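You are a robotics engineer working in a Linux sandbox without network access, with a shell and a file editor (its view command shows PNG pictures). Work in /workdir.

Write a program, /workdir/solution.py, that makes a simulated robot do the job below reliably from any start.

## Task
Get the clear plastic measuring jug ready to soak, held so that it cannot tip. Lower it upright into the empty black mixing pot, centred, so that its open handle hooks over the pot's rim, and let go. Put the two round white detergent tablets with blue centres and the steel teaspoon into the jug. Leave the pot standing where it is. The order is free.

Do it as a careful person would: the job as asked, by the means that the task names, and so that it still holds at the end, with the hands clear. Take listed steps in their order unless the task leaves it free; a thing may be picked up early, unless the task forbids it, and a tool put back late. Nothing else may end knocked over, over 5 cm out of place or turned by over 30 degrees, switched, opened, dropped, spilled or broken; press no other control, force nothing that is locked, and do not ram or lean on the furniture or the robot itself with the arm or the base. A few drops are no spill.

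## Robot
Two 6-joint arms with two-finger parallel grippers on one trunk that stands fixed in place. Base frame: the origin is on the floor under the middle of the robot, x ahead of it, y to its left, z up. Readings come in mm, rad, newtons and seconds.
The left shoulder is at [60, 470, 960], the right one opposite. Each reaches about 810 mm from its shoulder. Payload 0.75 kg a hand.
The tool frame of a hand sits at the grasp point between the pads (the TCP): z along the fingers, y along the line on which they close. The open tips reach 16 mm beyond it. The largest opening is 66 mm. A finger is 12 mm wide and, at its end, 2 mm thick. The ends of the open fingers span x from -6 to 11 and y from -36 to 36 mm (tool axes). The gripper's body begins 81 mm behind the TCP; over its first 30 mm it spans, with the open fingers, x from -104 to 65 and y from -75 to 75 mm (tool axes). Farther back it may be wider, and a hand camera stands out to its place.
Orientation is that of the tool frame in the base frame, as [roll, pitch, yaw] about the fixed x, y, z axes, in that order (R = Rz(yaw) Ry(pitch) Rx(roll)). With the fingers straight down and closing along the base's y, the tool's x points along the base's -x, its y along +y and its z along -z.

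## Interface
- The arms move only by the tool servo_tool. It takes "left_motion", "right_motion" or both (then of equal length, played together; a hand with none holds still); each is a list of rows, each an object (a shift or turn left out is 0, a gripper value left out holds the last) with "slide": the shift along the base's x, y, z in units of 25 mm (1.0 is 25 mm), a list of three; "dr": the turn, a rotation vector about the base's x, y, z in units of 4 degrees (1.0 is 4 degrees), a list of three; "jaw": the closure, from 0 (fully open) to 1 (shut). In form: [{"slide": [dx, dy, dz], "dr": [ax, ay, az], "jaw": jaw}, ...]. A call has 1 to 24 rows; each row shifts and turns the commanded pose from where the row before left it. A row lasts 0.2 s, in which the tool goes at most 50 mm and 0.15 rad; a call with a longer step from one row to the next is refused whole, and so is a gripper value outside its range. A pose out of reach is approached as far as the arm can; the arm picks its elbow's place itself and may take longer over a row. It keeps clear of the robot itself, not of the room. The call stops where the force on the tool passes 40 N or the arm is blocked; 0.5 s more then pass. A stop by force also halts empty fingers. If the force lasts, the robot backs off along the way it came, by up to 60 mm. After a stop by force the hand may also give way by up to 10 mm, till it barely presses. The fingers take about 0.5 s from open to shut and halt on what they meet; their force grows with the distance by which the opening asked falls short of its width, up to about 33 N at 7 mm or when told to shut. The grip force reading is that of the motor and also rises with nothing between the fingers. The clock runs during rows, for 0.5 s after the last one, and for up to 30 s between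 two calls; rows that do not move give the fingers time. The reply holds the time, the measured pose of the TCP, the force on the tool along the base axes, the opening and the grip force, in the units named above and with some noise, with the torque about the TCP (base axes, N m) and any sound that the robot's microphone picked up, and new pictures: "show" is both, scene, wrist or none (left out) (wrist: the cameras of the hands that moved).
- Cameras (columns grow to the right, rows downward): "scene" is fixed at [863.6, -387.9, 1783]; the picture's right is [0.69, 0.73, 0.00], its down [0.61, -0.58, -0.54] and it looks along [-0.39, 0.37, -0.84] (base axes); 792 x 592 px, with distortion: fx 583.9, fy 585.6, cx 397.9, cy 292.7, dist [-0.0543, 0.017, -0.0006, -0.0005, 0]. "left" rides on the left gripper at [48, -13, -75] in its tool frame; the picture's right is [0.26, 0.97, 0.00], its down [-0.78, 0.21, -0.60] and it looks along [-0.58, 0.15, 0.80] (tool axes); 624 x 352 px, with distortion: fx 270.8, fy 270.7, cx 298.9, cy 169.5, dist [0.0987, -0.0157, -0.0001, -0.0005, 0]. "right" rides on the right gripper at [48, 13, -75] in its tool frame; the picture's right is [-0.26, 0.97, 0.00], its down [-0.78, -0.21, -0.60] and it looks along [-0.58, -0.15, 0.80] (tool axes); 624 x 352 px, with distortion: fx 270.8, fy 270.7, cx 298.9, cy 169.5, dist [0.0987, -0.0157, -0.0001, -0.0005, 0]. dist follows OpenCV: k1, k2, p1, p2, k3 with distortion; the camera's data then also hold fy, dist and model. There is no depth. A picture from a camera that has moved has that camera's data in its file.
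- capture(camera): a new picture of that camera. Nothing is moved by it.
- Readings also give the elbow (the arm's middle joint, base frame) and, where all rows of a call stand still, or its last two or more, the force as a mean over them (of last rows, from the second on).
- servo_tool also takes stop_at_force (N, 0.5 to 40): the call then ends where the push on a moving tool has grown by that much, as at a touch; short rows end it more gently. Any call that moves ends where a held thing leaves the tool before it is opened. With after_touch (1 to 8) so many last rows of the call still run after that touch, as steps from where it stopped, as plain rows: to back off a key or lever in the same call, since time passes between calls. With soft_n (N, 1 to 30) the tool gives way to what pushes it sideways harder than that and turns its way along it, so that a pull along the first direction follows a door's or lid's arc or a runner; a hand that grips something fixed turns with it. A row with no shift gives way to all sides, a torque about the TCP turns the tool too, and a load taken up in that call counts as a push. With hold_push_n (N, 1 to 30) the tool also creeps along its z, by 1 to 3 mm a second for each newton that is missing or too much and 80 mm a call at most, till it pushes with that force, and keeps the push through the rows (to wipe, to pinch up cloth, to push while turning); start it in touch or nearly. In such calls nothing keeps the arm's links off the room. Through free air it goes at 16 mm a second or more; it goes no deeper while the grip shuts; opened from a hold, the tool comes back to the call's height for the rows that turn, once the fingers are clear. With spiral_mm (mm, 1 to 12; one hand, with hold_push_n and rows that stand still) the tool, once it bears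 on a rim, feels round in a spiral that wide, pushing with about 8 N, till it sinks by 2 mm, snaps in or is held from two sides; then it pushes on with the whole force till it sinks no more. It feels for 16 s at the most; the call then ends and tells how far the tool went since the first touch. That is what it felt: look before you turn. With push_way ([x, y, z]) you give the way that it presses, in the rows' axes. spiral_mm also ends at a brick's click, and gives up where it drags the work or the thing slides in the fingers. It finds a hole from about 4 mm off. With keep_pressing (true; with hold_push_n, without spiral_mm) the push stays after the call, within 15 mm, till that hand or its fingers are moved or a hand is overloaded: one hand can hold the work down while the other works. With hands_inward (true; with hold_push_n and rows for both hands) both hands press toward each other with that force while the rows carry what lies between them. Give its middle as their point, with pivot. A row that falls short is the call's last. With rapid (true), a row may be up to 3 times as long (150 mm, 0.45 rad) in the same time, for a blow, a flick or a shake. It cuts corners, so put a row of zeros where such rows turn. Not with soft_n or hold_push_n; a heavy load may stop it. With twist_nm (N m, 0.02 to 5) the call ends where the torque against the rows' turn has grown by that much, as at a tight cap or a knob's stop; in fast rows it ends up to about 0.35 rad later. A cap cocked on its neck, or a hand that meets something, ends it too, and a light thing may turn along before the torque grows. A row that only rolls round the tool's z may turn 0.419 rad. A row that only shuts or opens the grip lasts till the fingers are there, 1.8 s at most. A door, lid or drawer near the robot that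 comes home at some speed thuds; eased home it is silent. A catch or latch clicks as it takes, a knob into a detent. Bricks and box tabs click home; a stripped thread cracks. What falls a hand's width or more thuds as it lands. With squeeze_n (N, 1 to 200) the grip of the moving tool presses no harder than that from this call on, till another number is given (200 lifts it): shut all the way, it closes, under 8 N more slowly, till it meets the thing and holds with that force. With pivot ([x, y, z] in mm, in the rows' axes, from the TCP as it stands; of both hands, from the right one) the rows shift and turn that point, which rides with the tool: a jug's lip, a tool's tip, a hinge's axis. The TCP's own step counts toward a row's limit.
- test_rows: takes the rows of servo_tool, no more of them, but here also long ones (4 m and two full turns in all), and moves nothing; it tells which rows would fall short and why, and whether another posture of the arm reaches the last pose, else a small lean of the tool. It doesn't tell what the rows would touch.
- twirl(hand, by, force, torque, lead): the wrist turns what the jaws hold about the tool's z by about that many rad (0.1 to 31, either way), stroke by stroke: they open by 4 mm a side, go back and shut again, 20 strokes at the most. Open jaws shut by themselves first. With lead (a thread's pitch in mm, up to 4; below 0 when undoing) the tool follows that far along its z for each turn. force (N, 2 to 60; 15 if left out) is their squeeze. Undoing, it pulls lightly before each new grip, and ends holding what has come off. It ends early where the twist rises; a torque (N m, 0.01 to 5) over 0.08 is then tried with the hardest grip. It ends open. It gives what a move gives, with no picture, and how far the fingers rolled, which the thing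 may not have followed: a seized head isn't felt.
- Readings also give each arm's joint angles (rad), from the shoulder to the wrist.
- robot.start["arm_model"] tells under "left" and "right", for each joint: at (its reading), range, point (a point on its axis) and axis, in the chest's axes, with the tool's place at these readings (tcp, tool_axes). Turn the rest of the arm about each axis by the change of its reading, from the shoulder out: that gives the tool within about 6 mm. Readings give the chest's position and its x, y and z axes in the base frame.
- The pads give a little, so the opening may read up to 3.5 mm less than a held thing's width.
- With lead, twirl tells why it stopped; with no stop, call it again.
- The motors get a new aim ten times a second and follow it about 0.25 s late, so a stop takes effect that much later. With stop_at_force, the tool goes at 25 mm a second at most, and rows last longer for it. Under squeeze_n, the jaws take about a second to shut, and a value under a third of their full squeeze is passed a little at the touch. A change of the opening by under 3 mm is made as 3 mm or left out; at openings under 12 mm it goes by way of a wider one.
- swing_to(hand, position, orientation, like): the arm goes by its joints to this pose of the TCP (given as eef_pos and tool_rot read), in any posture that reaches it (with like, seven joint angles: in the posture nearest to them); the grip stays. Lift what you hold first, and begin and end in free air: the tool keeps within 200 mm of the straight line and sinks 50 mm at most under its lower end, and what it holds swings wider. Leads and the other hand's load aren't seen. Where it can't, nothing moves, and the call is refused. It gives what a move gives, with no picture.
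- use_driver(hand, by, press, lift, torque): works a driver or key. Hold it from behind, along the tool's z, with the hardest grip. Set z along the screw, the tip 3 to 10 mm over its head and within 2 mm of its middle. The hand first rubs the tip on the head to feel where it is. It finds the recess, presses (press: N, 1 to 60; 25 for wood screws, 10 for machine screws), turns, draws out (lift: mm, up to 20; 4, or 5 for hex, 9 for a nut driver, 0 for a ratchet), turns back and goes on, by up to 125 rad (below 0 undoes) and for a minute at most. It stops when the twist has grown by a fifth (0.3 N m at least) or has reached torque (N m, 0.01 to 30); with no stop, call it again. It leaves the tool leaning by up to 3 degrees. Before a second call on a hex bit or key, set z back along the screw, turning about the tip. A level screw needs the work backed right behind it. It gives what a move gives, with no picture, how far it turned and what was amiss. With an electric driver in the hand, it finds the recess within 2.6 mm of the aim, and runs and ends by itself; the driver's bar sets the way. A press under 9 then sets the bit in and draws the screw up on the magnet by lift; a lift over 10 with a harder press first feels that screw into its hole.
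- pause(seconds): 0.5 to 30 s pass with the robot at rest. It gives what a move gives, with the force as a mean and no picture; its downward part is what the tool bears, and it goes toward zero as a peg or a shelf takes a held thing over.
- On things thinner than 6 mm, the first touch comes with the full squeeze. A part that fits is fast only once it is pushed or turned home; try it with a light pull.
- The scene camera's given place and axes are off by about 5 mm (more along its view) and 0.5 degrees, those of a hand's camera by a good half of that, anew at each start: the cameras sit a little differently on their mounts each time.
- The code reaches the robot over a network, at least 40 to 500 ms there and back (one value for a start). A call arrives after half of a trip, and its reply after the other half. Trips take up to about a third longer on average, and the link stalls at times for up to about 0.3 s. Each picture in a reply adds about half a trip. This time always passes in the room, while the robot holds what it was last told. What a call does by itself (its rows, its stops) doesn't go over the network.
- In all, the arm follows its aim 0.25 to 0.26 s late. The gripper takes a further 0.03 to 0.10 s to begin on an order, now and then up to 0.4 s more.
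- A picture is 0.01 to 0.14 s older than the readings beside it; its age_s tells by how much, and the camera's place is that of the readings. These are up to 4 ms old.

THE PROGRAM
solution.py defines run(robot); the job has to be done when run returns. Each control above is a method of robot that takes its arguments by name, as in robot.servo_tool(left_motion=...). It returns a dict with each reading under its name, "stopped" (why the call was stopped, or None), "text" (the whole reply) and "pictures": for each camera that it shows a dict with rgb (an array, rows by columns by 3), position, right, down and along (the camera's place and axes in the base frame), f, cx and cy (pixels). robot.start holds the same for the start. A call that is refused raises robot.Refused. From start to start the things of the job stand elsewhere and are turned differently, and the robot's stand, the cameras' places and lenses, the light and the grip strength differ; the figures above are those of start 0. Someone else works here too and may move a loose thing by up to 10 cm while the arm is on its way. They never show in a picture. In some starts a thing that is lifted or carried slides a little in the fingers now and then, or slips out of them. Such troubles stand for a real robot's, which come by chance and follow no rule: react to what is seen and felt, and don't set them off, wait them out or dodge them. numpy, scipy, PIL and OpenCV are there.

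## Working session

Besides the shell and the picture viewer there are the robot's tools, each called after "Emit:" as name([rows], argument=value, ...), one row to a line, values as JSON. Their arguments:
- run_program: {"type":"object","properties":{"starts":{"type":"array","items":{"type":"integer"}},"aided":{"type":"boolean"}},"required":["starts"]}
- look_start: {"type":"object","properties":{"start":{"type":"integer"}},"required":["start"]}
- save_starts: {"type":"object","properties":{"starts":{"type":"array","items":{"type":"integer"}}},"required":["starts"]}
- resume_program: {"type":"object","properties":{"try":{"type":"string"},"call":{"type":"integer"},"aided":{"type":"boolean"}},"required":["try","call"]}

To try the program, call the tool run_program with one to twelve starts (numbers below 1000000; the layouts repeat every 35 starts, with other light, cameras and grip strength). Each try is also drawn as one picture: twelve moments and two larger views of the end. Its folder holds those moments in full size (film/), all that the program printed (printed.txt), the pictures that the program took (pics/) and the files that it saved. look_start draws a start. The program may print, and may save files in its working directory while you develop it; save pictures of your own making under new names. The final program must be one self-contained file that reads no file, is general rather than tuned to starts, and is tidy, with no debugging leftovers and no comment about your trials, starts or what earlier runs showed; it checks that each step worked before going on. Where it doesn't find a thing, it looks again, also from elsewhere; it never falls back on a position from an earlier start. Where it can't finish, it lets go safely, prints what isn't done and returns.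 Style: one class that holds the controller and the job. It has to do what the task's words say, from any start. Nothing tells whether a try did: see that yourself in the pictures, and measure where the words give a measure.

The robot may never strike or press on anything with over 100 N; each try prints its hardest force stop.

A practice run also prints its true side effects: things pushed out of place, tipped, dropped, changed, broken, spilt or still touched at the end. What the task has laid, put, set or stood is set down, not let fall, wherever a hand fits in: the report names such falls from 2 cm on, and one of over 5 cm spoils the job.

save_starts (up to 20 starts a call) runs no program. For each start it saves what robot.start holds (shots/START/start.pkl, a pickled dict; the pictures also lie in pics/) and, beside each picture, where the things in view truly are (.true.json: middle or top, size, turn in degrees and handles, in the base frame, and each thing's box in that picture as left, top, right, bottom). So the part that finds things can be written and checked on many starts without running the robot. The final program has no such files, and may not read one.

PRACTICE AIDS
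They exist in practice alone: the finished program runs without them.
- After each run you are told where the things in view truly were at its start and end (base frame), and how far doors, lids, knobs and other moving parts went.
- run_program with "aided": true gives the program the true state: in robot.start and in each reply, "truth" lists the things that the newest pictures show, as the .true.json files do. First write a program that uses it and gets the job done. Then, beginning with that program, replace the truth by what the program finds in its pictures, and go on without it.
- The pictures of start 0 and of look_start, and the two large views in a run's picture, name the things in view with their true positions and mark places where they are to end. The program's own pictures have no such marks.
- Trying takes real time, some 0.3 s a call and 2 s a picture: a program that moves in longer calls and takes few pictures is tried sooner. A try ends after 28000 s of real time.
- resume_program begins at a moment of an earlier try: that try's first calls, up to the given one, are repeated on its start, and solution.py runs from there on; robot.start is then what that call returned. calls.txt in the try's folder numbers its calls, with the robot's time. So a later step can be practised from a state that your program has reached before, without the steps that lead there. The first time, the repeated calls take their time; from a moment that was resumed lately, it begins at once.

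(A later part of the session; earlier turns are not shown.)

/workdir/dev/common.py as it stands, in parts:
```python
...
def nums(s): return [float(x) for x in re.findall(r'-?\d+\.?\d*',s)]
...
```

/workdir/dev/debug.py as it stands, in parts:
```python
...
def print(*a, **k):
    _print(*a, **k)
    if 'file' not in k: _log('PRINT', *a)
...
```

```bash
cd /workdir && cat src/a_geometry.py src/b_shapes.py src/d_arm.py
```

```text
"""Stands the measuring jug in the mixing pot, then puts the tablets and the teaspoon into it.

Things are found by laying outlines of their shapes over the edges in the pictures. The scene
camera tells roughly where they are; every grasp and release is then steered by a hand's camera,
so that errors in the arm's readings cancel. Lengths are in mm, angles in rad, poses 4 x 4.
"""
import itertools
from types import SimpleNamespace

import cv2
import numpy as np
from scipy.spatial.transform import Rotation

X, Y, Z = np.eye(3)
DEG = np.pi / 180
BENCH = 860.0                                # nominal height of the bench top
WORKSPACE = ((250, 830), (-500, 500))        # x and y that the hands can serve


# ---------------------------------------------------------------- geometry

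def norm(v):
    return np.linalg.norm(v, axis=-1)


def unit(v):
    return v / (norm(v)[..., None] + 1e-9)


def dot(a, b):
    return np.sum(a * b, axis=-1, keepdims=True)


def grid(*axes):
    return np.array(list(itertools.product(*axes)), float)


def heading(v):
    return np.arctan2(v[..., 1], v[..., 0])


def shift(p):
    p = np.asarray(p, float)
    T = np.tile(np.eye(4), p.shape[:-1] + (1, 1))
    T[..., :3, 3] = p
    return T


def turn(axis, angle=1.0):
    v = np.asarray(angle, float)[..., None] * axis
    T = shift(0 * v)
    T[..., :3, :3] = Rotation.from_rotvec(v.reshape(-1, 3)).as_matrix().reshape(v.shape + (3,))
    return T


def place(T):
    return T[..., :3, 3]


def apply(T, points):
    return np.asarray(points, float) @ np.swapaxes(T[..., :3, :3], -1, -2) + (
        place(T)[..., None, :] if np.ndim(points) > 1 else place(T))


def nudged(T, d):
    """T shifted by d[:3] and turned about its own origin by d[3:], both in base axes."""
    return shift(place(T) + d[..., :3]) @ turn(d[..., 3:]) @ shift(-place(T)) @ T


def difference(A, B):
    """The nudge that takes B to A."""
    return np.r_[place(A) - place(B), Rotation.from_matrix(A[:3, :3] @ B[:3, :3].T).as_rotvec()]


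def levelled(T):
    return shift(place(T)) @ turn(Z, heading(T[:3, 0]))


def lean(T):
    return np.arccos(np.clip(T[..., 2, 2], -1, 1))


inverse = np.linalg.inv


# ---------------------------------------------------------------- shapes
# An outline is a table of rows: point, direction, two half axes of the section round the point
# (zero for a sharp edge), the way that it faces (zero if seen from all sides) and a weight.

def edge(points, weight=1.0):
    points = np.asarray(points, float)
    return np.c_[points, unit(np.gradient(points, axis=0)), np.zeros((len(points), 9)),
                 np.full(len(points), weight)]


def circle(count):
    a = (np.arange(count) + 0.5) * 2 * np.pi / count
    return np.c_[np.cos(a), np.sin(a), 0 * a]


def loop(points, weight=1.0):
    return edge(np.r_[points[-1:], points, points[:1]], weight)[1:-1]


def ring(radius, height, count, weight=1.0, solid=False):
    rows = loop(circle(count) * radius + height * Z, weight)
    rows[:, 12:15] = circle(count) * solid
    return rows


def tube(points, wide, thick):
    """Both flanks of a rod whose middle line lies in the x-z plane."""
    rows = edge(points)
    rows[:, 6:9] = np.reshape(wide, (-1, 1)) * Y
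    rows[:, 9:12] = np.reshape(thick, (-1, 1)) * np.cross(rows[:, 3:6], Y)
    other = rows.copy()
    other[:, 3:6] *= -1
    return np.r_[rows, other]


def cone(low, high, count):
    """Flanks of a cone between two pairs of radius and height."""
    radius, height = np.linspace(low, high, count).T
    return tube(np.outer(height, Z), radius, radius)


def moved(outline, T):
    turned = (outline[:, :15].reshape(-1, 3) @ T[:3, :3].T).reshape(-1, 15)
    return np.c_[turned[:, :3] + place(T), turned[:, 3:], outline[:, 15]]


def jug_rim(spout=11.8):
    """The jug stands on its origin, with the spout toward -x and the handle toward +x."""
    off = np.abs(heading(-circle(56)))[:, None]
    bulge = spout * np.clip(1 - (np.hypot(off, 0.08) - 0.08) / 0.66, 0, 1) ** 2.3
    return ring(58.9 + bulge, JUG_HEIGHT, 56)


def jug_wall(low):
    """The jug's outline from this height up to near its rim."""
    flanks = cone(*((49.9 + 0.067 * z, z) for z in (max(low, 8), 118)), 10)
    return flanks if low > 0 else np.r_[ring(48.6, 1, 32), flanks]


def pot_outline(density):
    return np.r_[ring(78.4, POT_HEIGHT, 20 * density), ring(71.2, POT_HEIGHT, 20 * density),
                 ring(60.6, 0, 18 * density, solid=True), cone((61.8, 10), (74.5, 115), 5 * density)]


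def spoon_middle(x):
    """The middle line of the spoon, whose bowl lies toward +x."""
    z = np.interp(x, [-70, -52, -38, -15, 10, 24, 30], [4.3, 1.5, 2.6, 8, 11.8, 11, 8])
    return np.stack([x, 0 * x, z], -1)


def spoon_outline():
    c = circle(30)
    bowl = loop(np.c_[47.4 + 21.8 * c[:, 0], 14.5 * c[:, 1] * (1 - 0.09 * c[:, 0]), [8.2] * 30])
    x = np.linspace(-67, 19, 18)
    return np.r_[bowl[c[:, 0] > -0.98], edge([[-70, y, 4.3] for y in (-2, 0, 2)]),
                 tube(spoon_middle(x), np.interp(x, [-66, -45, -15, 10], [5, 4.4, 2.5, 1.4]), 1)]


def finger_outline(opening):
    along = np.linspace(0.06, 0.7, 10)[:, None]
    front, back = np.array([8, 0, 16.2]), np.array([-1.4, 0, 16.2])
    lines = [(front + 3.1 * Y) * (1 - along) + along * [19.7, 26, -40],
             back * (1 - along) + along * [-21.9, 5.7, -40],
             front + (back - front) * np.linspace(0.2, 0.8, 6)[:, None]]
    return np.concatenate([edge((line + opening / 2 * Y) * [1, side, 1])
                           for line in lines for side in (-1, 1)])


JUG_HEIGHT, POT_HEIGHT = 145.0, 135.0
HANDLE = np.array([[x, 0, 132] for x in (63, 68, 74, 79)]
                  + [[84, 0, 131], [90.5, 0, 127], [94.4, 0, 120]]
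                  + [[95, 0, z] for z in np.linspace(113, 37, 8)])
HANDLED = ('jug', 'spoon')                   # the things whose turn can be seen
ROUND_JUG = np.r_[jug_rim(0), jug_wall(0)]
JUG_TOP = np.r_[jug_rim(), tube(HANDLE, 10.4, 4.8)]
PLAIN_TABLET = np.r_[ring(19.4, 15, 32), ring(19, 2, 32, 0.6, solid=True),
                     cone((19.5, 5), (19.5, 11), 3)]
OUTLINES = {
    'jug': np.r_[JUG_TOP, jug_wall(0)],
    'pot': pot_outline(2),
    'tablet': np.r_[PLAIN_TABLET, ring(8.2, 16.6, 24)],
    'spoon': spoon_outline(),
}
UPTURNED = {                                 # as they may lie after a fall
    'tablet': PLAIN_TABLET,
    'spoon': moved(spoon_outline(), shift(13.5 * Z) @ turn(Y, 4 * DEG) @ turn(X, np.pi)),
}


def jug_outside(height):
    """What shows of the jug's outline when its base is at this height in the pot."""
    return np.r_[JUG_TOP, jug_wall(min(POT_HEIGHT - height - 16 * (height < 120), 100))]


# ---------------------------------------------------------------- arm and hand

UPPER_ARM, FOREARM, HAND = 305.9, 300.0, 199.7
LIMB = 48.0                                  # half the thickness of the forearm
REACH = 572.0                                # how far the wrist goes from the shoulder with ease
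STRAIGHT = 0.85                              # with the elbow bent less, friction reads as a high force
LOWEST = np.array([-2.0, -1.5, 0.24, -2.6, 0.3, -3.0])
HIGHEST = np.array([2.0, 1.38, 2.7, 2.6, 2.16, 3.0])
SAG = np.array([0, -10, -10, 0, 6, 0]) / 1000        # how far the joints trail their aim at rest
FRICTION = np.array([2, 16, 7, 4, 5, 3]) / 1000      # and how much more when they move
TIP = np.array([3.3, 0, 16])                 # midway between the fingertips, in tool axes
RAIL = grid([-38, 0, 38], range(-75, 76, 25), [-81, -105])      # the two bars of the gripper's body
HOUSING = grid([-104, -82, -60], [-28, 0, 28], [-81, -120])


def attitude(azimuth, tilt, roll):
    """Fingers tilted from straight down toward the azimuth; at no roll the camera is beneath."""
    return turn(Z, azimuth) @ turn(Y, -np.asarray(tilt)) @ np.diag([-1.0, 1, -1, 1]) @ turn(Z, roll)


def to_joints(shoulder, T):
    """Swing, lift of the upper arm, bend of the elbow and the three angles of the wrist."""
    wrist = apply(T, -HAND * Z) - shoulder
    d = np.clip(norm(wrist), 50, UPPER_ARM + FOREARM - 1e-3)
    lift = (np.arctan2(norm(wrist[..., :2]), wrist[..., 2])
            - np.arccos((UPPER_ARM ** 2 + d * d - FOREARM ** 2) / (2 * UPPER_ARM * d)))
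    bend = np.arccos((d * d - UPPER_ARM ** 2 - FOREARM ** 2) / (2 * UPPER_ARM * FOREARM))
    M = turn(Y, -lift - bend) @ turn(Z, -heading(wrist)) @ T
    return np.stack([heading(wrist), lift, bend, heading(M[..., 2]), lean(M),
                     np.arctan2(M[..., 2, 1], -M[..., 2, 0])], -1)


def to_frames(shoulder, q):
    """Poses of the elbow and of the tool."""
    elbow = shift(shoulder) @ turn(Z, q[..., 0]) @ turn(Y, q[..., 1]) @ shift(UPPER_ARM * Z)
    wrist = elbow @ turn(Y, q[..., 2]) @ shift(FOREARM * Z)
    return elbow, wrist @ turn(Z, q[..., 3]) @ turn(Y, q[..., 4]) @ turn(Z, q[..., 5]) @ shift(HAND * Z)


def elbow_at(shoulder, T):
    return place(to_frames(shoulder, to_joints(shoulder, T))[0])


def slack(shoulder, T):
    """How far the joints are from their limits at T; below zero if it cannot be reached."""
    q = to_joints(shoulder, T)
    return np.minimum(q - LOWEST, HIGHEST - q).min(-1)


def pulled_in(shoulder, T, *like):
    """T, drawn level toward the shoulder till it is in easy reach, or in as easy as `like` is."""
    reach = max([REACH] + [norm(apply(other, -HAND * Z) - shoulder) + 3 for other in like])
    wrist = apply(T, -HAND * Z) - shoulder
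    level = wrist * [1, 1, 0]
    excess = norm(level) - np.sqrt(np.maximum(min(reach, 600) ** 2 - wrist[..., 2] ** 2, 1e4))
    return shift(-unit(level) * np.maximum(excess, 0)[..., None]) @ T


def finger_parts(opening):
    """Corners of the convex parts of both fingers, in tool axes."""
    blade = [[8, 0, 16], [-2, 0, 16], [8, 3, 16], [20, 26, -40], [-21, 5, -40], [-21, 26, -40],
             [-27, 6, -58], [22, 32, -56]]
    root = [[31, 4, -48], [27, 27, -50], [33, 4, -62], [28, 30, -62], [0, 6, -62], [0, 6, -48]]
    return [(part + opening / 2 * Y) * [1, side, 1] for part in (blade, root) for side in (-1, 1)]


def hand_points(opening):
    """Points spread over the fingers, the gripper's body and the camera, in tool axes."""
    z = np.linspace(16, -74, 13)
    x_low, x_high, y_low, y_high = (np.interp(-z, [-16, 40, 55], ends) for ends in (
        [-1.4, -22, -33], [8, 20, 33], [0, 5.7, 5], [3, 26, 32]))
    fingers = [np.c_[x, side * (y + opening / 2), z]
               for x in (x_low, x_high) for y in (y_low, y_high) for side in (-1, 1)]
    return np.concatenate([*fingers, RAIL, HOUSING, grid([45, 65], [-32, 0, 32], [-66, -95]),
                           *(44 * circle(8) - back * Z for back in (130, 165, HAND))])


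def rod_gap(points, a, b):
    """Distance of points from the line between a and b."""
    share = np.clip(dot(points - a, b - a) / dot(b - a, b - a), 0, 1)
    return norm(points - a - share * (b - a))


def drum_gap(points, foot, radius, height):
    """Distance of points from an upright drum; below zero inside it."""
    out, over = norm(points[..., :2] - foot[:2]) - radius, points[..., 2] - foot[2] - height
    return np.hypot(np.maximum(out, 0), np.maximum(over, 0)) + np.minimum(np.maximum(out, over), 0)


DRUMS = {                                    # x, radius and height of drums that hold each thing
    'pot': [(0, 79, POT_HEIGHT)],
    'jug': [(0, 60, JUG_HEIGHT), (-50, 22, JUG_HEIGHT), (82, 20, 138)],
    'tablet': [(0, 20, 17)],
    'spoon': [(55, 16, 11), (38, 15, 11), (10, 6, 13), (-15, 6, 10), (-40, 6, 6), (-63, 7, 6)],
}
BODIES = {                                   # points that stand for each thing when it is held
    'jug': np.r_[50 * circle(12), 56 * circle(8) + 90 * Z, HANDLE[::2] + 5 * X],
    'tablet': np.r_[20 * circle(8), 20 * circle(8) + 16 * Z],
    'spoon': np.r_[spoon_middle(np.linspace(-70, 70, 11)), [[47, 15, 8], [47, -15, 8]]],
}
OPENING = {'jug': 40.0, 'tablet': 64.0, 'spoon': 26.0}       # of the fingers as they come down
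HELD_OPENING = {'jug': (1.0, 12), 'tablet': (12, 44), 'spoon': (0.5, 16)}


def rim_grasps():
    """Tool poses, in the jug's frame, that pinch its wall with the camera on top.

    The fingers go no deeper than their lower edges can follow the curve of the wall.
    """
    angle, side, tilt, depth = grid(range(0, 360, 6), [-1, 1], range(24, 58, 3), [13, 25]).T
    off_spout = np.abs(angle - 6 * side - 180) > 44
    angle, tilt = angle * DEG, tilt * DEG
    corner, slope = 4.7 * np.sin(tilt), np.tan(tilt + 20 * DEG)
    depth = np.clip(46 / slope - corner, 12, depth)
    ahead = np.minimum(0.375 * (depth + corner) * slope, 19)
    tip = np.stack([-ahead ** 2 / 232, side * ahead, -depth], -1)
    poses = (turn(Z, angle) @ shift([58.5, 0, JUG_HEIGHT]) @ turn(Y, 3.8 * DEG) @ shift(tip)
             @ attitude(side * np.pi / 2, tilt, np.pi) @ shift(-TIP))
    return np.unique(poses[off_spout], axis=0)


def tablet_grasps():
    """Tool poses that take a tablet by its sides; tilted fingers reach a little past its middle."""
    azimuth, tilt, roll = grid(range(0, 360, 10), range(0, 56, 3), [0, 180]).T * DEG
    tip = np.outer(5 * np.sin(tilt), X) + 6 * Z
    return turn(Z, azimuth) @ shift(tip) @ attitude(0, tilt, roll) @ shift(-TIP)


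def spoon_grasps():
    """Tool poses that pinch the spoon's neck by its edges, with the fingertips on the bench."""
    cant, azimuth, tilt, roll = grid(range(-45, 46, 3), [0, 180], range(0, 46, 5), [0, 180]).T * DEG
    R = turn(X, cant) @ attitude(azimuth, tilt, roll)
    neck = spoon_middle(np.where(azimuth == 0, -12 + 20 * np.abs(cant), 6))
    lowest = apply(R, grid([-4.7, 4.7], [-6, 6], [0]))[..., 2].min(-1)
    bite = (neck[:, 2] + lowest) / -R[:, 2, 2]
    return shift(neck) @ R @ shift(bite[:, None] * Z - TIP)


def mouth_floor(points, margin=11):
    """The lowest height that points may take when they are lowered into or beside the jug."""
    r = norm(points[..., :2]) + margin
    return np.where(r < 57, np.maximum(36, (r - 48) * JUG_HEIGHT / 9),
                    np.where(r < 103 + 2 * margin, JUG_HEIGHT + margin, 20))


def shortfall(value, wanted):
    return np.maximum(wanted - value, 0)


def strain(shoulder, *poses):
    """The cost of taking all these poses; 1000 or more if one is out of reach."""
    q = np.array([to_joints(shoulder, T) for T in poses])
    room, bend = np.minimum(q - LOWEST, HIGHEST - q).min((0, -1)), q[..., 2].min(0)
    return (300 * shortfall(room, 0.35) ** 2 + 1000 * (room < 0.02)
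            + 300 * shortfall(bend, STRAIGHT) ** 2 + 500 * shortfall(bend, 0.58))


GRASPS = {'jug': rim_grasps(), 'tablet': tablet_grasps(), 'spoon': spoon_grasps()}
```

```bash
cd /workdir && cat src/c_vision.py; cat /tmp/t.py; cat dev/fcarry.py
```

```text
# ---------------------------------------------------------------- pictures

DIRECTIONS = 12
CLEAR = {'jug': 0.53, 'pot': 0.53, 'tablet': 0.6, 'spoon': 0.6}    # least quality of a new find
FAINT = {'jug': 0.45, 'pot': 0.47, 'tablet': 0.5, 'spoon': 0.44}   # and of a thing found again


def make_view(picture):
    """A picture with its camera; `free` marks the pixels that may be used."""
    u, _, vt = np.linalg.svd(np.array([picture[k] for k in ('right', 'down', 'along')], float).T)
    rgb = np.asarray(picture['rgb'])
    light = np.log(rgb.astype(np.float32) + 40)
    free = np.zeros(rgb.shape[:2], np.uint8)
    free[4:-4, 4:-4] = 1
    return SimpleNamespace(
        eye=np.array(picture['position'], float), axes=u @ vt, free=free, bright=rgb.max(2) > 90,
        focal=np.array([picture['f'], picture.get('fy', picture['f'])], float),
        centre=np.array([picture['cx'], picture['cy']], float),
        radial=np.array(picture.get('dist', np.zeros(5)), float)[[0, 1, 4]],
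        tones=np.dstack([light @ np.float32([0.3, 0.5, 0.2]), light[..., 2] - light[..., 0]]))


def find_edges(view):
    """Adds maps of how much each pixel is a step or a line, one map for each direction."""
    y, x = np.mgrid[-8:9, -8:9]
    energy = []
    for a in np.arange(DIRECTIONS) * np.pi / DIRECTIONS:
        along, across = x * np.cos(a) + y * np.sin(a), y * np.cos(a) - x * np.sin(a)
        bell = np.exp(-0.5 * (along / 2.8) ** 2 - 0.5 * (across / 1.1) ** 2)
        step, line = bell * across, bell * (across ** 2 - np.average(across ** 2, weights=bell))
        energy.append(sum(cv2.filter2D(view.tones, -1, np.float32(k / np.linalg.norm(k))) ** 2
                          for k in (step, line)))
    energy = np.array(energy)
    lit = (view.free > 0) & view.bright
    plain = lit if lit.sum() > 2000 else view.free > 0
    grain = np.percentile(energy[:, plain][:, ::7], 30, axis=(0, 1))
    energy = energy @ np.float32(1 / (grain + 1e-6))
    view.edges = energy / (cv2.dilate(energy.max(0), np.ones((5, 5), np.uint8)) + 40) * view.free
    usual = cv2.blur(view.edges.mean(0), (11, 11))
    view.contrast = np.array([cv2.GaussianBlur(e, (0, 0), 1) - usual for e in view.edges]) * view.free
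    return view


def project(view, points):
    x, y, depth = np.moveaxis((points - view.eye) @ view.axes, -1, 0)
    depth = np.maximum(depth, 1.0)
    r = np.minimum((x * x + y * y) / (depth * depth), 2.5)
    k1, k2, k3 = view.radial
    scale = (1 + r * (k1 + r * (k2 + r * k3))) / depth
    return np.stack([x * scale, y * scale], -1) * view.focal + view.centre


def pixels(view, uv):
    """Row and column of the nearest pixels."""
    rows, columns = view.free.shape
    return (np.clip(uv[..., 1] + 0.5, 0, rows - 1).astype(int),
            np.clip(uv[..., 0] + 0.5, 0, columns - 1).astype(int))


def hide(view, corners):
    """Leaves out the part of the picture that a convex body covers."""
    share = np.linspace(0, 1, 8)[:, None, None, None]
    points = (corners[:, None] * share + corners * (1 - share)).reshape(-1, 3)
    points = points[(points - view.eye) @ view.axes[:, 2] > 8]
    if len(points):
        hull = cv2.convexHull(np.int32(np.clip(project(view, points), -9000, 9000)))
        cv2.fillConvexPoly(view.free, hull, 0)
        cv2.polylines(view.free, [hull], True, 0, 11)


def trace(view, outline, T):
    """The outline as the view sees it at T: points, normals in the picture, maps and weights."""
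    middle, way, wide, thick, facing, weight = np.split(outline, [3, 6, 9, 12, 15], axis=1)
    eye = apply(inverse(T), view.eye)
    points = middle
    for _ in range(3):
        side = np.cross(way, unit(points - eye))
        a, b = dot(wide, side), dot(thick, side)
        points = middle + (wide * a + thick * b) / (np.hypot(a, b) + 1e-9)
    faces_us = dot(facing, unit(eye - points)) >= 0.1 * dot(facing, facing)
    crosswise = norm(np.cross(way, unit(eye - middle))) > np.where(norm(wide) > 20, 0.5, 0.3)
    run = unit(project(view, apply(T, points + way)) - project(view, apply(T, points)))
    layer = np.rint(heading(run) * DIRECTIONS / np.pi).astype(int) % DIRECTIONS
    return apply(T, points), run[:, ::-1] * [-1, 1], layer, (weight * faces_us)[:, 0] * crosswise


def support(view, outline, T, nudges):
    """How well the picture's edges bear out the outline, for many poses near T."""
    points, _, layer, weight = trace(view, outline, T)
    moved = apply(nudged(shift(place(T)), nudges), points[weight > 0] - place(T))
    contrast = view.contrast[(layer[weight > 0], *pixels(view, project(view, moved)))]
    return contrast @ weight[weight > 0] / (weight.sum() + 1e-9)


def fit(views, outline, prior, spread, start):
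    """Pulls an outline onto the edges. Gives its pose and the share of it that lies on edges."""
    T = start
    for reach in (2.5, 2, 2, 1.4, 1.4, 1, 1, 1, 1):
        stiffness = np.diag((spread + 1e-6) ** -2.0)
        pull = stiffness @ difference(prior, T)
        borne = seen = whole = 0.0
        for view in views:
            points, normal, layer, weight = trace(view, outline, T)
            uv = project(view, points)
            whole += weight.sum()
            weight = weight * view.free[pixels(view, uv)]
            seen += weight.sum()
            steps = np.linspace(-3, 3, 13 + 2 * int(4 * reach)) * reach
            u, v = np.float32(uv[:, None] + steps[:, None] * normal[:, None]).transpose(2, 0, 1)
            rows, columns = view.free.shape
            strength = cv2.remap(view.edges.reshape(-1, columns), u,
                                 np.clip(v, 0, rows - 1) + np.float32(layer[:, None] * rows),
                                 cv2.INTER_LINEAR) ** 2 * np.exp(-0.5 * (steps / reach) ** 2)
            total = strength.sum(1) * (steps[1] - steps[0])
            weight = weight * total / (total + 0.25)
            borne += weight.sum()
            gap = strength @ steps / (strength.sum(1) + 1e-9)
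            slope = np.hstack([10 * dot(project(view, points + 0.1 * e) - uv, normal)
                               for e in (X, Y, Z)])
            slope = np.c_[slope, np.cross(points - place(T), slope)]
            weighted = slope.T * weight / (2 * reach) ** 2
            stiffness, pull = stiffness + weighted @ slope, pull + 1.5 * weighted @ gap
        T = nudged(T, np.linalg.solve(stiffness, pull))
    return T, borne / max(seen, 0.35 * whole, 1e-9)


def track(views, outline, prior, spread):
    """The best fit near the prior pose; spread holds six standard deviations."""
    spread = np.array(spread, float)
    middle = shift(outline[:, :3].mean(0))
    outline = np.c_[outline[:, :3] - place(middle), outline[:, 3:]]
    prior = prior @ middle
    draw = np.random.default_rng(0).normal
    nudges = draw(size=(5000, 6)) * spread
    for narrowing in (0.35, 0.15, 0.07, 0.03):
        merit = np.mean([support(view, outline, prior, nudges) for view in views], 0)
        merit -= 0.002 * norm(nudges / (spread + 1e-9)) ** 2
        best = nudges[np.argsort(-merit)[:40]]
        nudges = np.r_[best, np.repeat(best, 40, 0) + draw(size=(1600, 6)) * spread * narrowing]
    T, quality = max((fit(views, outline, prior, spread, nudged(prior, d))
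                      for d in best[[0, 8, 30]]), key=lambda result: result[1])
    return T @ inverse(middle), quality


def peaks(score, count, apart):
    """Indices of the highest local maxima of a map."""
    top = np.argwhere(score == cv2.dilate(score, np.ones((apart, apart), np.uint8)))
    return top[np.argsort(-score[tuple(top.T)])[:count]]


def tall_spots(view, outline):
    """Likely poses on the bench for a tall round thing."""
    step, tile = 4, 20
    xs, ys = (np.arange(low, high, step * tile) + step * tile / 2 for low, high in WORKSPACE)
    offsets = (np.arange(tile) - tile / 2) * step
    nudges = np.c_[grid(offsets, offsets), np.zeros((tile * tile, 4))]
    score = np.block([[support(view, outline, shift([x, y, BENCH]), nudges).reshape(tile, tile)
                       for y in ys] for x in xs])
    return [shift([*(np.min(WORKSPACE, 1) + step * index), BENCH]) for index in peaks(score, 4, 9)]


def flat_spots(view, name):
    """Likely poses for a tablet or the spoon, from small patches that stand out from the wood."""
    step = 2
    points = np.dstack(np.meshgrid(*(np.arange(low, high, step) for low, high in WORKSPACE),
                                   BENCH + (15 if name == 'tablet' else 7), indexing='ij'))
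    where = pixels(view, project(view, points))
    free = view.free[where] > 0
    light, blue = np.moveaxis(cv2.GaussianBlur(view.tones, (0, 0), 0.7)[where], -1, 0)
    disc = cv2.getStructuringElement(cv2.MORPH_ELLIPSE, (29, 29))
    paler = cv2.morphologyEx(np.where(free, blue, blue.max()), cv2.MORPH_TOPHAT, disc) * free
    if name == 'tablet':
        return [shift([*points[i, j, :2], BENCH]) for i, j in peaks(cv2.GaussianBlur(paler, (0, 0), 5), 14, 11)]
    darker = cv2.morphologyEx(np.where(free, light, light.min()), cv2.MORPH_BLACKHAT, disc) * free
    wood = blue - paler < np.percentile(blue[free], 10) + 0.13 if free.any() else free
    odd = np.clip(darker / 0.3 + paler / 0.15 - 0.2, 0, 1)
    bowl, handle = cv2.GaussianBlur(odd, (0, 0), 4), cv2.dilate(odd, np.ones((3, 3), np.uint8)) * wood
    spots = np.argwhere(bowl[::2, ::2] > 0.5) * 2
    turns = turn(Z, np.arange(0, 360, 4) * DEG)

    def mean(image, xs, ys):
        offsets = np.rint(apply(turns, grid(xs, ys, [0]))[..., :2] / step).astype(int) + 80
        padded = np.pad(image, 80)
        return sum(padded[spots[:, :1] + o[:, 0], spots[:, 1:] + o[:, 1]]
                   for o in offsets.swapaxes(0, 1)) / offsets.shape[1]

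    along = np.arange(-110, -30, 12)
    merit = (np.minimum(mean(handle, along, [0]), mean(odd, [-12, 0, 12], [-7, 0, 7]))
             - mean(odd, along, [-14, 14]) - 0.3 * mean(odd, [-128, 33], [0]))
    score, yaw = np.zeros_like(odd), np.zeros(odd.shape, int)
    score[tuple(spots.T)], yaw[tuple(spots.T)] = merit.max(1), merit.argmax(1)
    return [shift([*points[i, j, :2], BENCH]) @ turns[yaw[i, j]] @ shift(-47 * X)
            for i, j in peaks(score, 4, 15) if score[i, j] > 0.25]


def looks_like(view, name, T, if_hidden=False):
    """Whether the colours at T suit the thing: white for a tablet, shiny grey for the spoon."""
    def tones(points):
        where = pixels(view, project(view, apply(T, points)))
        return view.tones[where][view.free[where] > 0]

    c = circle(16)
    if name == 'tablet':
        inner, outer = tones(np.r_[12 * c, 15 * c] + 15 * Z), tones(34 * c)
    elif name == 'spoon':
        inner = tones(np.r_[c * [8, 5, 0], c * [16, 10, 0]] + [47, 0, 8])
        outer = tones(c * [90, 30, 0])
    else:
        return True
    if len(inner) < 12 or len(outer) < 3:
        return if_hidden
    paler = np.median(inner[:, 1]) - np.percentile(outer[:, 1], 25)
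    if name == 'tablet':
        return paler > 0.12 and np.median(inner[:, 0]) > np.median(outer[:, 0]) + 0.05
    return 0.03 < paler < 0.28 and np.ptp(inner[:, 0]) > 0.35


def found(name, outline, T, quality):
    return SimpleNamespace(name=name, outline=outline, pose=T, quality=quality)


def clearest_first(things):
    return sorted((thing for thing in things if thing.quality > CLEAR[thing.name]),
                  key=lambda thing: -thing.quality)


def search(view, name, fallen=False, last=None):
    """The things of this name that stand on the bench. Less proof will do where one was last."""
    outlines = [OUTLINES[name], UPTURNED[name]] if fallen else [OUTLINES[name]]
    if name in ('jug', 'pot'):
        spots = tall_spots(view, ROUND_JUG if name == 'jug' else OUTLINES[name])
    else:
        spots = flat_spots(view, name)
    yaws = {'jug': np.arange(0, 360, 6), 'spoon': np.arange(-6, 7, 2)}.get(name, np.zeros(1)) * DEG
    shifts = np.arange(-16, 17, 2) if fallen else np.arange(-8, 9, 2)
    nudges = grid(shifts, shifts, *[[0]] * 4)
    spread = np.array([6, 6, 4, 0.01, 0.01, 0.03 * (name in HANDLED)])
    things = []
    for spot, outline in itertools.product(spots, outlines):
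        poses = spot @ turn(Z, yaws)
        merit = np.array([support(view, outline, T, nudges) for T in poses])
        i, j = np.unravel_index(merit.argmax(), merit.shape)
        start = nudged(poses[i], nudges[j])
        T, quality = fit([view], outline, start, spread, start)
        quality += 0.08 * (last is not None and norm(place(T - last)) < 35)
        quality -= 0.1 * (outline is PLAIN_TABLET)
        if looks_like(view, name, T):
            things.append(found(name, outline, levelled(T), quality))
    return clearest_first(things)


def search_pot(view, pot, seat):
    """The jug, if it is seen in the pot: where it was let go, else however deep and straight."""
    points, _, _, weight = trace(view, pot_outline(16), pot)
    drawn = np.zeros_like(view.free)
    drawn[pixels(view, project(view, points[weight > 0]))] = 1
    free = view.free * (1 - cv2.dilate(drawn, np.ones((4, 4), np.uint8)))
    view = SimpleNamespace(**{**vars(view), 'free': free, 'contrast': view.contrast * free})
    if seat is not None:
        outline = jug_outside(place(seat)[2])
        quality = track([view], outline, pot @ seat, [2, 2, 2, 0.01, 0.01, 0.03])[1]
        if quality > FAINT['jug']:
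            return [found('jug', outline, pot @ seat, 1.0)]
    nudges = np.c_[grid(*[np.arange(-9, 10, 3)] * 3), np.zeros((343, 3))]
    things = []
    for height, askew in ((27, 0.03), (30, 0.1), (55, 0.12), (85, 0.12)):
        outline = jug_outside(height)
        poses = pot @ turn(Z, np.arange(0, 360, 6) * DEG) @ shift([4, 0, height])
        likeliest = max(poses, key=lambda T: support(view, outline, T, nudges).max())
        T, quality = track([view], outline, likeliest, [5, 5, 8, askew, askew, 0.06])
        base = place(inverse(pot) @ T)
        if norm(base[:2]) < 22 and base[2] > 14:
            things.append(found('jug', outline, T, quality - askew / 2))
    return clearest_first(things)
import sys
exec(open('/workdir/dev/fake.py').read().split("if __name__")[0])
import builtins
for i,dj,dp in ((5,(70,15),(0,0)),(5,(110,120),(0,0)),(11,(40,70),(0,0)),(32,(60,60),(0,0)),(22,(0,0),(20,-80)),(10,(0,0),(60,-70)),(18,(50,50),(20,-50))):
    j=Fake(i); msgs=[]; print=lambda *a: msgs.append(' '.join(map(str,a)))
    for t in j.world:
        if t.name=='jug': t.pose=shift([*dj,0])@t.pose
        if t.name=='pot': t.pose=shift([*dp,0])@t.pose
    for _ in range(3):
        j.survey({})
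        if j.seat is not None: break
        j.attempt(j.seat_jug)
    builtins.print(i,j.out,j.seat is not None,msgs,{k:(int(v),w) for k,(v,w) in j.worst.items() if k in('bend','things')})
"""per layout: jug carry plans (true poses). usage: a b [seed: jug or pot moved]"""
import sys
exec(open('/workdir/dev/fake.py').read().split("if __name__")[0])
for i in range(int(sys.argv[1]),int(sys.argv[2])):
    j=Fake(i); j.survey({}); jug,pot=j.thing('jug'),j.thing('pot'); t0=time.time()
    a,g,spin=j.plan_carry(j.arms,jug,pot); low,high=j.carry(a,inverse(g),spin)
    w=lambda T:norm(apply(T,-HAND*Z)-a.shoulder)
    print(f"{i:2d} {a.side[0]} t{tilt(g):.0f} d{145-apply(g,TIP)[2]:.0f} pinch{heading(place(jug.pose@g-jug.pose))/DEG:.0f} s{'None' if spin is None else round(spin/DEG)} low{norm(place(low[-1]-low[0])):.0f} w{w(jug.pose@g):.0f},{w(high[-1]):.0f} sl{slack(a.shoulder,np.r_[low,high]).min():.2f} {time.time()-t0:.0f}s",end=' ;' if i%2==0 else '\n',flush=True)
```

```bash
cd /workdir && cat dev/fake.py; cat dev/sum.py; cat dev/jugslips.py; cat dev/short.py; cat dev/lg.sh; (timeout 500 python3 dev/fcarry.py 0 18 > /tmp/a.txt & timeout 500 python3 dev/fcarry.py 18 35 > /tmp/b.txt; wait; cat /tmp/a.txt /tmp/b.txt)
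```

```text
"""kinematic fake robot with truth vision: checks planners + true clearances. usage: fake.py a b [seed]"""
import sys,time,pickle,json,glob
exec(''.join(open(f).read() for f in sorted(glob.glob('/workdir/src/[a-e]_*.py'))))
np.set_printoptions(precision=1,suppress=True,linewidth=200)
SAG=np.zeros(6); FRICTION=np.zeros(6)
def truth(t):
    a=t['yaw']*DEG; c=np.array(t['centre'][:2]+[860.])
    if 'jug' in t['name']: c-=14*np.array([np.cos(a),np.sin(a),0])
    return shift(c)@turn(Z,a*('jug' in t['name'] or 'spoon' in t['name']))
def tilt(T): return np.degrees(np.arccos(min(1,-T[2,2])))
def box_gap(P,B,half):
    d=np.abs(apply(inverse(B),P))-half; return (norm(np.maximum(d,0))+np.minimum(d.max(-1),0)).min()
class Fake(SoakJob):
    def __init__(s,i,seed=None):
        st=pickle.load(open(f'/workdir/shots/{i}/start.pkl','rb')); tt=json.load(open(f'/workdir/shots/{i}/pics/000_scene.true.json'))['things']
        super().__init__(SimpleNamespace(start=st,Refused=KeyError)); s.reading=dict(st,text=''); s.out=''; s.worst={}; s.phase=''
        s.world=[found(n,OUTLINES[n],truth(t),1) for n in('pot','jug','tablet','spoon') for t in tt if n in t['name'] and 'size' in t]
        c=next(t for t in tt if 'tablet' in t['name'] and t.get('yaw')==45); s.box=(shift([c['centre'][0]+297,c['centre'][1]+240,935.])@turn(Z,45*DEG),np.array([182,138,75]))
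        if seed is not None:
            r=np.random.default_rng(seed*100+i)
            for _ in range(200):
                th=s.world[r.integers(len(s.world))]; a=r.uniform(0,6.28); T=shift(r.uniform(40,100)*np.array([np.cos(a),np.sin(a),0]))@th.pose
                P=np.concatenate([apply(T,circle(8)*rad+x*X+5*Z) for x,rad,h in DRUMS[th.name]]); s.things=s.world
                q=apply(inverse(s.box[0]),P) if s.box else None
                if s.gap(s.arms[0],P,[th])>12 and (not s.box or (box_gap(P,*s.box)>15 and s.on_bench(P))): th.pose=T; s.out+=f'[{th.name}>{place(T)[:2].round()}] '; break
    def on_bench(s,P):
        q=apply(inverse(s.box[0]),P); return (q[:,0]>-568).all() and (q[:,1]<435).all()
    def send(s,arm,rows,**o):
        T=s.tool(arm)
        for r in rows:
            if 'jaw' in r:
                w=66*(1-r['jaw']); s.reading[arm.side+'_width']=w if w>0 else {'jug':3.8,'tablet':38.,'spoon':5.}[s.target.name]
            if 'slide' in r:
                T=nudged(T,np.r_[np.array(r['slide'])*25,np.array(r['dr'])*4*DEG])
                hp=hand_points(s.opening(arm)); skip=[t for t in s.things if t is getattr(s,'target',None) or (s.phase=='in' and t.name in('jug','pot'))]
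                g={'things':s.clearance(arm,T,hp,skip,bench=0),'slack':100*slack(arm.shoulder,T),'bend':100*to_joints(arm.shoulder,T)[2],'body-bench':apply(T,hp[hp[:,2]<-50])[:,2].min()-860}
                if s.box: g['carcass']=box_gap(apply(T,s.body(arm)),*s.box)
                for k,v in g.items():
                    if sys._getframe(3).f_code.co_name!='park' and v<s.worst.get(k,(1e9,))[0]: s.worst[k]=(v,sys._getframe(2).f_code.co_name+'/'+sys._getframe(3).f_code.co_name+'/'+getattr(getattr(s,'target',None),'name',''))
        s.reading[arm.side+'_eef_pos']=place(T); s.reading[arm.side+'_tool_rot']=Rotation.from_matrix(T[:3,:3]).as_euler('xyz')
    def look(s,v=None): return None
    def survey(s,needed):
        for a in s.arms: s.park(a); a.pot=None
        s.things=[t for t in s.world if not getattr(t,'gone',0)]; jug,pot=s.thing('jug'),s.thing('pot'); s.target=None; s.pot_afar=pot.pose
        if norm(place(jug.pose-pot.pose))<50: s.seat=inverse(pot.pose)@jug.pose
    def refind(s,view,thing,prior,off,askew): return thing.pose
    def refind_stack(s,view,off,askew): return s.thing('pot').pose,1
    def look_at_load(s,arm): return None
    def jug_from_pot(s,c,e,off): return e
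    def feel_down(s,arm,goal,h,l,f): s.glide(arm,shift((-10 if h<0 else 0)*Z)@goal,5,2)
    def size_up(s,arm,thing,g): s.target=thing; super().size_up(arm,thing,g)
    def grip(s,arm,thing,g):
        super().grip(arm,thing,g); s.out+=f"| {thing.name[:3]} {arm.side[0]} t{tilt(g):.0f}"+(f" c{np.degrees(np.arcsin(abs(g[2,1]))):.0f}" if thing.name=='spoon' else '')+' '
    def put_in_jug(s,arm): s.phase='in'; super().put_in_jug(arm); s.phase=''
    def let_go(s,arm):
        if arm.held and arm.held.name!='jug' and s.phase: arm.held.gone=1; s.out+=f"low{apply(s.tool(arm)@arm.grip,BODIES[arm.held.name])[:,2].min()-place(s.thing('jug').pose)[2]:.0f} "
        super().let_go(arm)
if __name__=='__main__':
  import builtins
  for i in range(int(sys.argv[1]),int(sys.argv[2])):
    t0=time.time(); j=Fake(i,int(sys.argv[3]) if len(sys.argv)>3 else None); msgs=[]
    print=lambda *a: msgs.append(' '.join(map(str,a)))
    j.run(); lim={'bend':62,'things':12,'slack':-1,'body-bench':12,'carcass':30}
    builtins.print(f'{i:2d}',j.out,*[f'!{k} {v:.0f} {w}' for k,(v,w) in j.worst.items() if v<lim[k]],*{m for m in msgs if 'Done' not in m},'' if j.box else 'nobox',flush=True)
"""per-run digest: pot/jug truth changes, sights at the seat, troubles"""
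import sys,re,glob,numpy as np
def nums(s): return [float(x) for x in re.findall(r'-?\d+\.?\d*',s)]
for run in sorted(glob.glob(f'/workdir/runs/{sys.argv[1]}*')):
    out=[]; last=None; ctx=''; felt=0; p0=None; J=None
    for l in open(run+'/log.txt'):
        c=l.split()[1]
        m=re.search(r'TRUTH.*?jug \[(.*?)\] yaw (\S+) \{.tilt.: (\d+)\}',l)
        if m: J=(nums(m.group(1)),m.group(3))
        m=re.search(r'TRUTH.*?pot \[(.*?)\]',l)
        if m:
            p=np.array(nums(m.group(1)))
            if p0 is None: p0=last=p
            if np.linalg.norm(p-last)>2.5: out.append(f'{c} POT{(p-p0)[:2].astype(int).tolist()}'); last=p
        m=re.search(r'> (pick_up \w+ \w+|seat_jug|put_in_jug)',l)
        if m: ctx=m.group(1).split()[-1]
        if '> feel_down' in l and ctx=='seat_jug': felt=2
        m=re.search(r'=> jug in pot (\[.*\])',l)
        if m and felt:
            v=nums(m.group(1)); out.append(f'{c} {"held" if felt==2 else "free"} h{v[2]:.0f} t{np.hypot(v[3],v[4]):.1f}'+(f'/{J[0][2]-932.5:.0f},{J[1]}' if J else '')); felt-=1
        m=re.search(r'width (\S+) grip (\S+)',l)
        if m and float(m.group(2))>5 and ctx=='seat_jug': out.append(f'w{m.group(1)}')
        m=re.search(r'PRINT (Trouble|Not done): (.*)',l)
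        if m: out.append(f'{c} [{ctx}] '+re.sub(r'stopped in row \d+ |; the comm.*','',m.group(2)))
    print(run.split('_start')[-1],'; '.join(out), f'END t{J[1]}' if J else '')
"""landing of the jug after real slips, relative to the pinch (radial, tangential along the fingers)"""
exec(open('/workdir/dev/common.py').read())
for f in sorted(glob.glob('/workdir/runs/0*_start*/log.txt')):
    if f.split('/')[-2][:3]<sys.argv[1]: continue
    L=open(f).read().split('\n')
    for i,l in enumerate(L):
        if 'STOPPED' in l and 'left the tool' in l:
            k=next(k for k in range(i,0,-1) if '> grip' in L[k])
            if ' jug ' not in L[k]: continue
            g=nums(L[k].split('jug')[1]); pat=r' *\S+ c\d+ +jug \['
            a=nums(next(x for x in L[i::-1] if re.match(pat,x)).split('jug')[1]); b=next((nums(x.split('jug')[1]) for x in L[i:] if re.match(pat,x)),None)
            w=nums(next(x for x in L[k:] if 'width' in x).split('width')[1])[0]
            out=f"{f.split('/')[-2]} row {l.split('row ')[1][:2]} w{w} tilt {-g[4]:.0f} pinch {np.degrees(np.arctan2(g[1],g[0])):.0f}"
            if b:
                az=np.arctan2(g[1],g[0])+a[5]*DEG; d=np.array(b[:2])-a[:2]; r=np.array([np.cos(az),np.sin(az)]); fa=(g[5]+a[5])*DEG
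                out+=f" radial {d@r:.0f} along {d@[np.cos(fa),np.sin(fa)]:.0f} yaw {b[5]-a[5]:.0f}"
            print(out, 'thud' if any('thud' in x for x in L[i:i+3]) else '')

# ======== DEV ONLY: ends after the jug has been carried over the pot, or has fallen
class _End(Exception): pass
_post0, _safe0 = SoakJob.post_watcher, SoakJob.make_safe
def _post(self, watcher, *a):
    print('carried', f'w{self.opening(self.other(watcher))}'); raise _End
def _safe(self):
    held = any(a.held for a in self.arms)
    if held:
        arm = next(a for a in self.arms if a.held)
        print('hand rose', (place(self.tool(arm) - arm.taken_at)).round())
        self.robot.pause(seconds=3); raise _End
    _safe0(self)
SoakJob.post_watcher, SoakJob.make_safe = _post, _safe
_run1 = run
def run(robot):
    try: _run1(robot)
    except _End: pass
#!/bin/sh
# lg.sh run from to [width] [truth pattern]: compact log; truth lines keep only things matching the pattern
awk -v a=$2 -v b=$3 '{c=substr($2,2)+0} c>=a && c<=b' /workdir/runs/$1/log.txt | grep -v "TEXT ..stop\|> look$\|> look left\|> look right\|> look \|> plan_\|> set_fingers" | python3 -c "
import sys,re
pat=sys.argv[1]; last=None
for l in sys.stdin:
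    l=re.sub(r' +',' ',l.rstrip()); l=re.sub(r'lag \[[^]]*\]','',l)
    if 'TRUTH' in l:
        h,t=l.split('TRUTH '); t='; '.join(x for x in t.split('; ') if re.search(pat,x)); t=re.sub(r\"\{'tilt': (\d+)\}\",r't\1',t)
        if t==last: continue
        last=t; l=h+'TRUTH '+t
    print(l[:int(sys.argv[2])])
" "${5:-jug|pot}" ${4:-170}
 0 l t39 d25 pinch88 s-10 low30 w490,543 sl0.51 0s ; 1 l t48 d13 pinch75 s-20 low58 w486,557 sl0.34 0s
 2 l t36 d25 pinch77 s10 low34 w425,537 sl0.37 0s ; 3 l t39 d25 pinch73 s-10 low57 w536,546 sl0.36 0s
 4 l t39 d25 pinch77 s-10 low35 w530,541 sl0.36 0s ; 5 r t57 d12 pinch131 s-20 low0 w577,496 sl0.12 0s
 6 l t39 d25 pinch14 s0 low25 w544,553 sl0.40 0s ; 7 l t57 d12 pinch97 s-30 low70 w396,552 sl0.53 0s
 8 l t57 d12 pinch120 s-50 low70 w459,551 sl0.49 0s ; 9 l t45 d18 pinch73 s-10 low73 w498,553 sl0.32 0s
10 l t57 d12 pinch116 s-50 low57 w446,561 sl0.53 0s ;11 r t54 d12 pinch-68 s-10 low0 w578,463 sl0.30 0s
12 l t36 d25 pinch88 s40 low9 w468,485 sl0.23 0s ;13 l t57 d12 pinch79 s-10 low56 w409,557 sl0.26 0s
14 l t39 d25 pinch76 s0 low29 w533,536 sl0.41 0s ;15 l t54 d12 pinch86 s-20 low34 w485,550 sl0.36 0s
16 l t39 d25 pinch31 s-20 low85 w555,531 sl0.28 0s ;17 l t39 d25 pinch100 s-40 low43 w430,557 sl0.43 0s
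18 l t57 d12 pinch83 s-30 low25 w473,569 sl0.41 0s ;19 l t57 d12 pinch-153 s-30 low57 w449,559 sl0.22 0s
20 l t42 d21 pinch86 s-20 low57 w530,556 sl0.43 0s ;21 l t39 d25 pinch91 s-20 low61 w528,547 sl0.43 0s
22 l t39 d25 pinch72 sNone low58 w468,495 sl0.32 0s ;23 l t57 d12 pinch-160 s-10 low55 w433,561 sl0.34 0s
24 l t54 d12 pinch127 s-60 low0 w517,549 sl0.43 0s ;25 l t45 d18 pinch26 s-10 low59 w527,551 sl0.38 0s
26 l t48 d15 pinch77 s-20 low16 w456,557 sl0.34 0s ;27 l t57 d12 pinch76 s-20 low44 w527,561 sl0.31 0s
28 l t57 d12 pinch10 s10 low45 w561,562 sl0.40 0s ;29 l t36 d25 pinch74 s-10 low7 w480,544 sl0.32 0s
30 l t39 d25 pinch97 s-30 low35 w467,550 sl0.50 0s ;31 l t54 d12 pinch32 s-10 low68 w398,556 sl0.26 1s
32 r t54 d12 pinch-70 s-10 low0 w574,479 sl0.35 0s ;33 l t57 d12 pinch-64 s-60 low0 w505,566 sl0.37 0s
34 l t39 d25 pinch8 s0 low77 w536,546 sl0.42 0s ;
```

```bash
cd /workdir && diff /tmp/src_028/d_arm.py src/d_arm.py; cat > dev/pinch.py <<'EOF'
"""jug pinches: tilt, depth, width, and first sighting"""
exec(open('/workdir/dev/common.py').read())
rows=[]
for f in sorted(glob.glob('/workdir/runs/0*_start*/log.txt')):
    if f.split('/')[-2][:3]<sys.argv[1]: continue
    L=open(f).read().split('\n')
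    for k,l in enumerate(L):
        if '> grip' in l and ' jug ' in l:
            g=nums(l.split('jug')[1])
            w=nums(next(x for x in L[k:] if 'width' in x).split('width')[1])[0]
            s=next((x for x in L[k:k+60] if '=> jug in pot' in x or 'Trouble' in x),'')
            v=nums(s.split('=> jug in pot')[1]) if '=> jug in pot' in s else None
            rows.append((round(abs(g[4])),f"{f.split('/')[-2].replace('_start','/')} z{g[2]:.0f} w{w} "+(f"lean{np.hypot(v[3],v[4]):.1f}" if v else 'X')))
for t in sorted({r[0]//3*3 for r in rows}): print(t,'; '.join(r[1] for r in rows if r[0]//3*3==t))
EOF
python3 dev/pinch.py 024
```

```text
108,115c108,121
<     """Tool poses, in the jug's frame, that pinch its wall with the camera on top."""
<     angle, side, tilt = grid([a for a in range(0, 360, 6) if abs(a - 180) > 38], [-1, 1],
<                              range(24, 58, 3)).T
<     tilt, depth = tilt * DEG, 13.0
<     ahead = np.minimum(0.375 * (depth + 4.7 * np.sin(tilt)) * np.tan(tilt + 20 * DEG), 19)
<     tip = np.stack([-ahead ** 2 / 232, side * ahead, 0 * ahead - depth], -1)
<     return (turn(Z, angle * DEG) @ shift([58.5, 0, JUG_HEIGHT]) @ turn(Y, 3.8 * DEG) @ shift(tip)
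<             @ attitude(side * np.pi / 2, tilt, np.pi) @ shift(-TIP))
---
>     """Tool poses, in the jug's frame, that pinch its wall with the camera on top.
> 
>     The fingers go no deeper than their lower edges can follow the curve of the wall.
>     """
>     angle, side, tilt, depth = grid(range(0, 360, 6), [-1, 1], range(24, 58, 3), [13, 25]).T
>     off_spout = np.abs(angle - 6 * side - 180) > 44
>     angle, tilt = angle * DEG, tilt * DEG
>     corner, slope = 4.7 * np.sin(tilt), np.tan(tilt + 20 * DEG)
>     depth = np.clip(46 / slope - corner, 12, depth)
>     ahead = np.minimum(0.375 * (depth + corner) * slope, 19)
>     tip = np.stack([-ahead ** 2 / 232, side * ahead, -depth], -1)
>     poses = (turn(Z, angle) @ shift([58.5, 0, JUG_HEIGHT]) @ turn(Y, 3.8 * DEG) @ shift(tip)
>              @ attitude(side * np.pi / 2, tilt, np.pi) @ shift(-TIP))
>     return np.unique(poses[off_spout], axis=0)
27 028/121 z145 w3.4 lean2.0
33 027/119 z145 w2.8 X
36 024/91 z144 w2.6 lean0.8; 024/95 z143 w3.8 lean3.2; 024/99 z142 w4.0 lean1.7; 025/0 z142 w2.6 X; 025/2 z143 w2.7 X; 025/4 z142 w2.5 X; 025/6 z143 w3.3 X; 026/104 z142 w4.1 X; 026/107 z143 w2.7 lean0.9; 026/109 z142 w3.1 X; 026/109 z142 w4.0 lean2.3; 026/111 z143 w3.0 X; 026/111 z143 w4.1 lean1.5; 027/104 z144 w4.1 X; 027/109 z143 w2.6 X; 027/111 z142 w3.3 X; 028/121 z143 w2.7 X; 028/126 z144 w3.5 lean0.5
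39 025/3 z141 w3.2 X; 026/105 z142 w3.0 lean0.5; 026/108 z142 w3.6 lean1.3; 027/117 z141 w2.9 X
42 024/90 z140 w4.1 X; 026/100 z141 w4.4 lean1.2; 028/122 z141 w4.9 lean1.0; 028/125 z140 w3.9 lean2.9
45 024/98 z140 w4.0 lean1.7; 025/9 z140 w3.5 X; 026/101 z141 w4.3 lean1.5; 027/114 z141 w3.2 X
48 024/94 z141 w3.1 lean1.3; 024/96 z139 w4.9 lean0.6; 025/1 z140 w5.5 X; 025/8 z140 w6.1 X; 026/106 z140 w4.1 lean1.1; 027/113 z139 w6.3 X; 027/120 z140 w3.1 X
51 025/7 z138 w6.0 X; 026/102 z140 w6.2 lean1.3; 027/112 z139 w6.2 X
54 024/89 z138 w7.3 lean3.2; 024/93 z139 w7.1 lean7.1; 025/11 z138 w7.0 X; 026/103 z138 w6.4 lean0.9; 026/110 z138 w7.2 lean4.6; 027/115 z137 w7.8 X; 027/116 z140 w7.0 X; 027/118 z140 w4.3 X; 028/124 z138 w7.3 lean3.1; 028/137 z139 w7.6 lean4.1; 028/145 z138 w5.0 X; 028/151 z140 w7.4 lean4.2
57 024/88 z138 w6.2 lean4.9; 024/92 z139 w6.8 lean7.9; 024/93 z139 w7.6 X; 024/97 z137 w7.0 lean11.0; 025/10 z139 w8.9 X; 025/5 z139 w8.3 X; 026/110 z138 w8.4 lean4.3; 026/110 z138 w7.6 lean4.5; 026/110 z139 w8.7 lean9.4; 026/110 z138 w9.1 lean7.6; 026/110 z138 w9.9 lean9.8; 026/110 z137 w9.5 lean4.4; 026/110 z140 w6.8 lean4.6; 026/110 z139 w8.7 lean6.0; 026/110 z138 w6.1 lean7.2; 026/110 z139 w6.1 lean3.1; 026/110 z140 w6.1 lean8.4; 028/110 z138 w8.4 X; 028/110 z138 w8.4 X; 028/110 z138 w9.1 lean9.2; 028/110 z138 w9.1 lean5.7; 028/110 z139 w9.1 lean7.4; 028/110 z139 w10.3 lean7.8; 028/110 z140 w9.5 lean11.7; 028/110 z138 w8.7 X; 028/110 z139 w8.0 lean6.6; 028/110 z139 w6.5 X; 028/110 z141 w7.2 X; 028/110 z139 w8.0 lean4.2; 028/110 z139 w6.8 lean3.8; 028/123 z138 w8.8 lean11.0; 028/127 z139 w6.5 lean8.2; 028/128 z140 w9.4 lean5.0
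```

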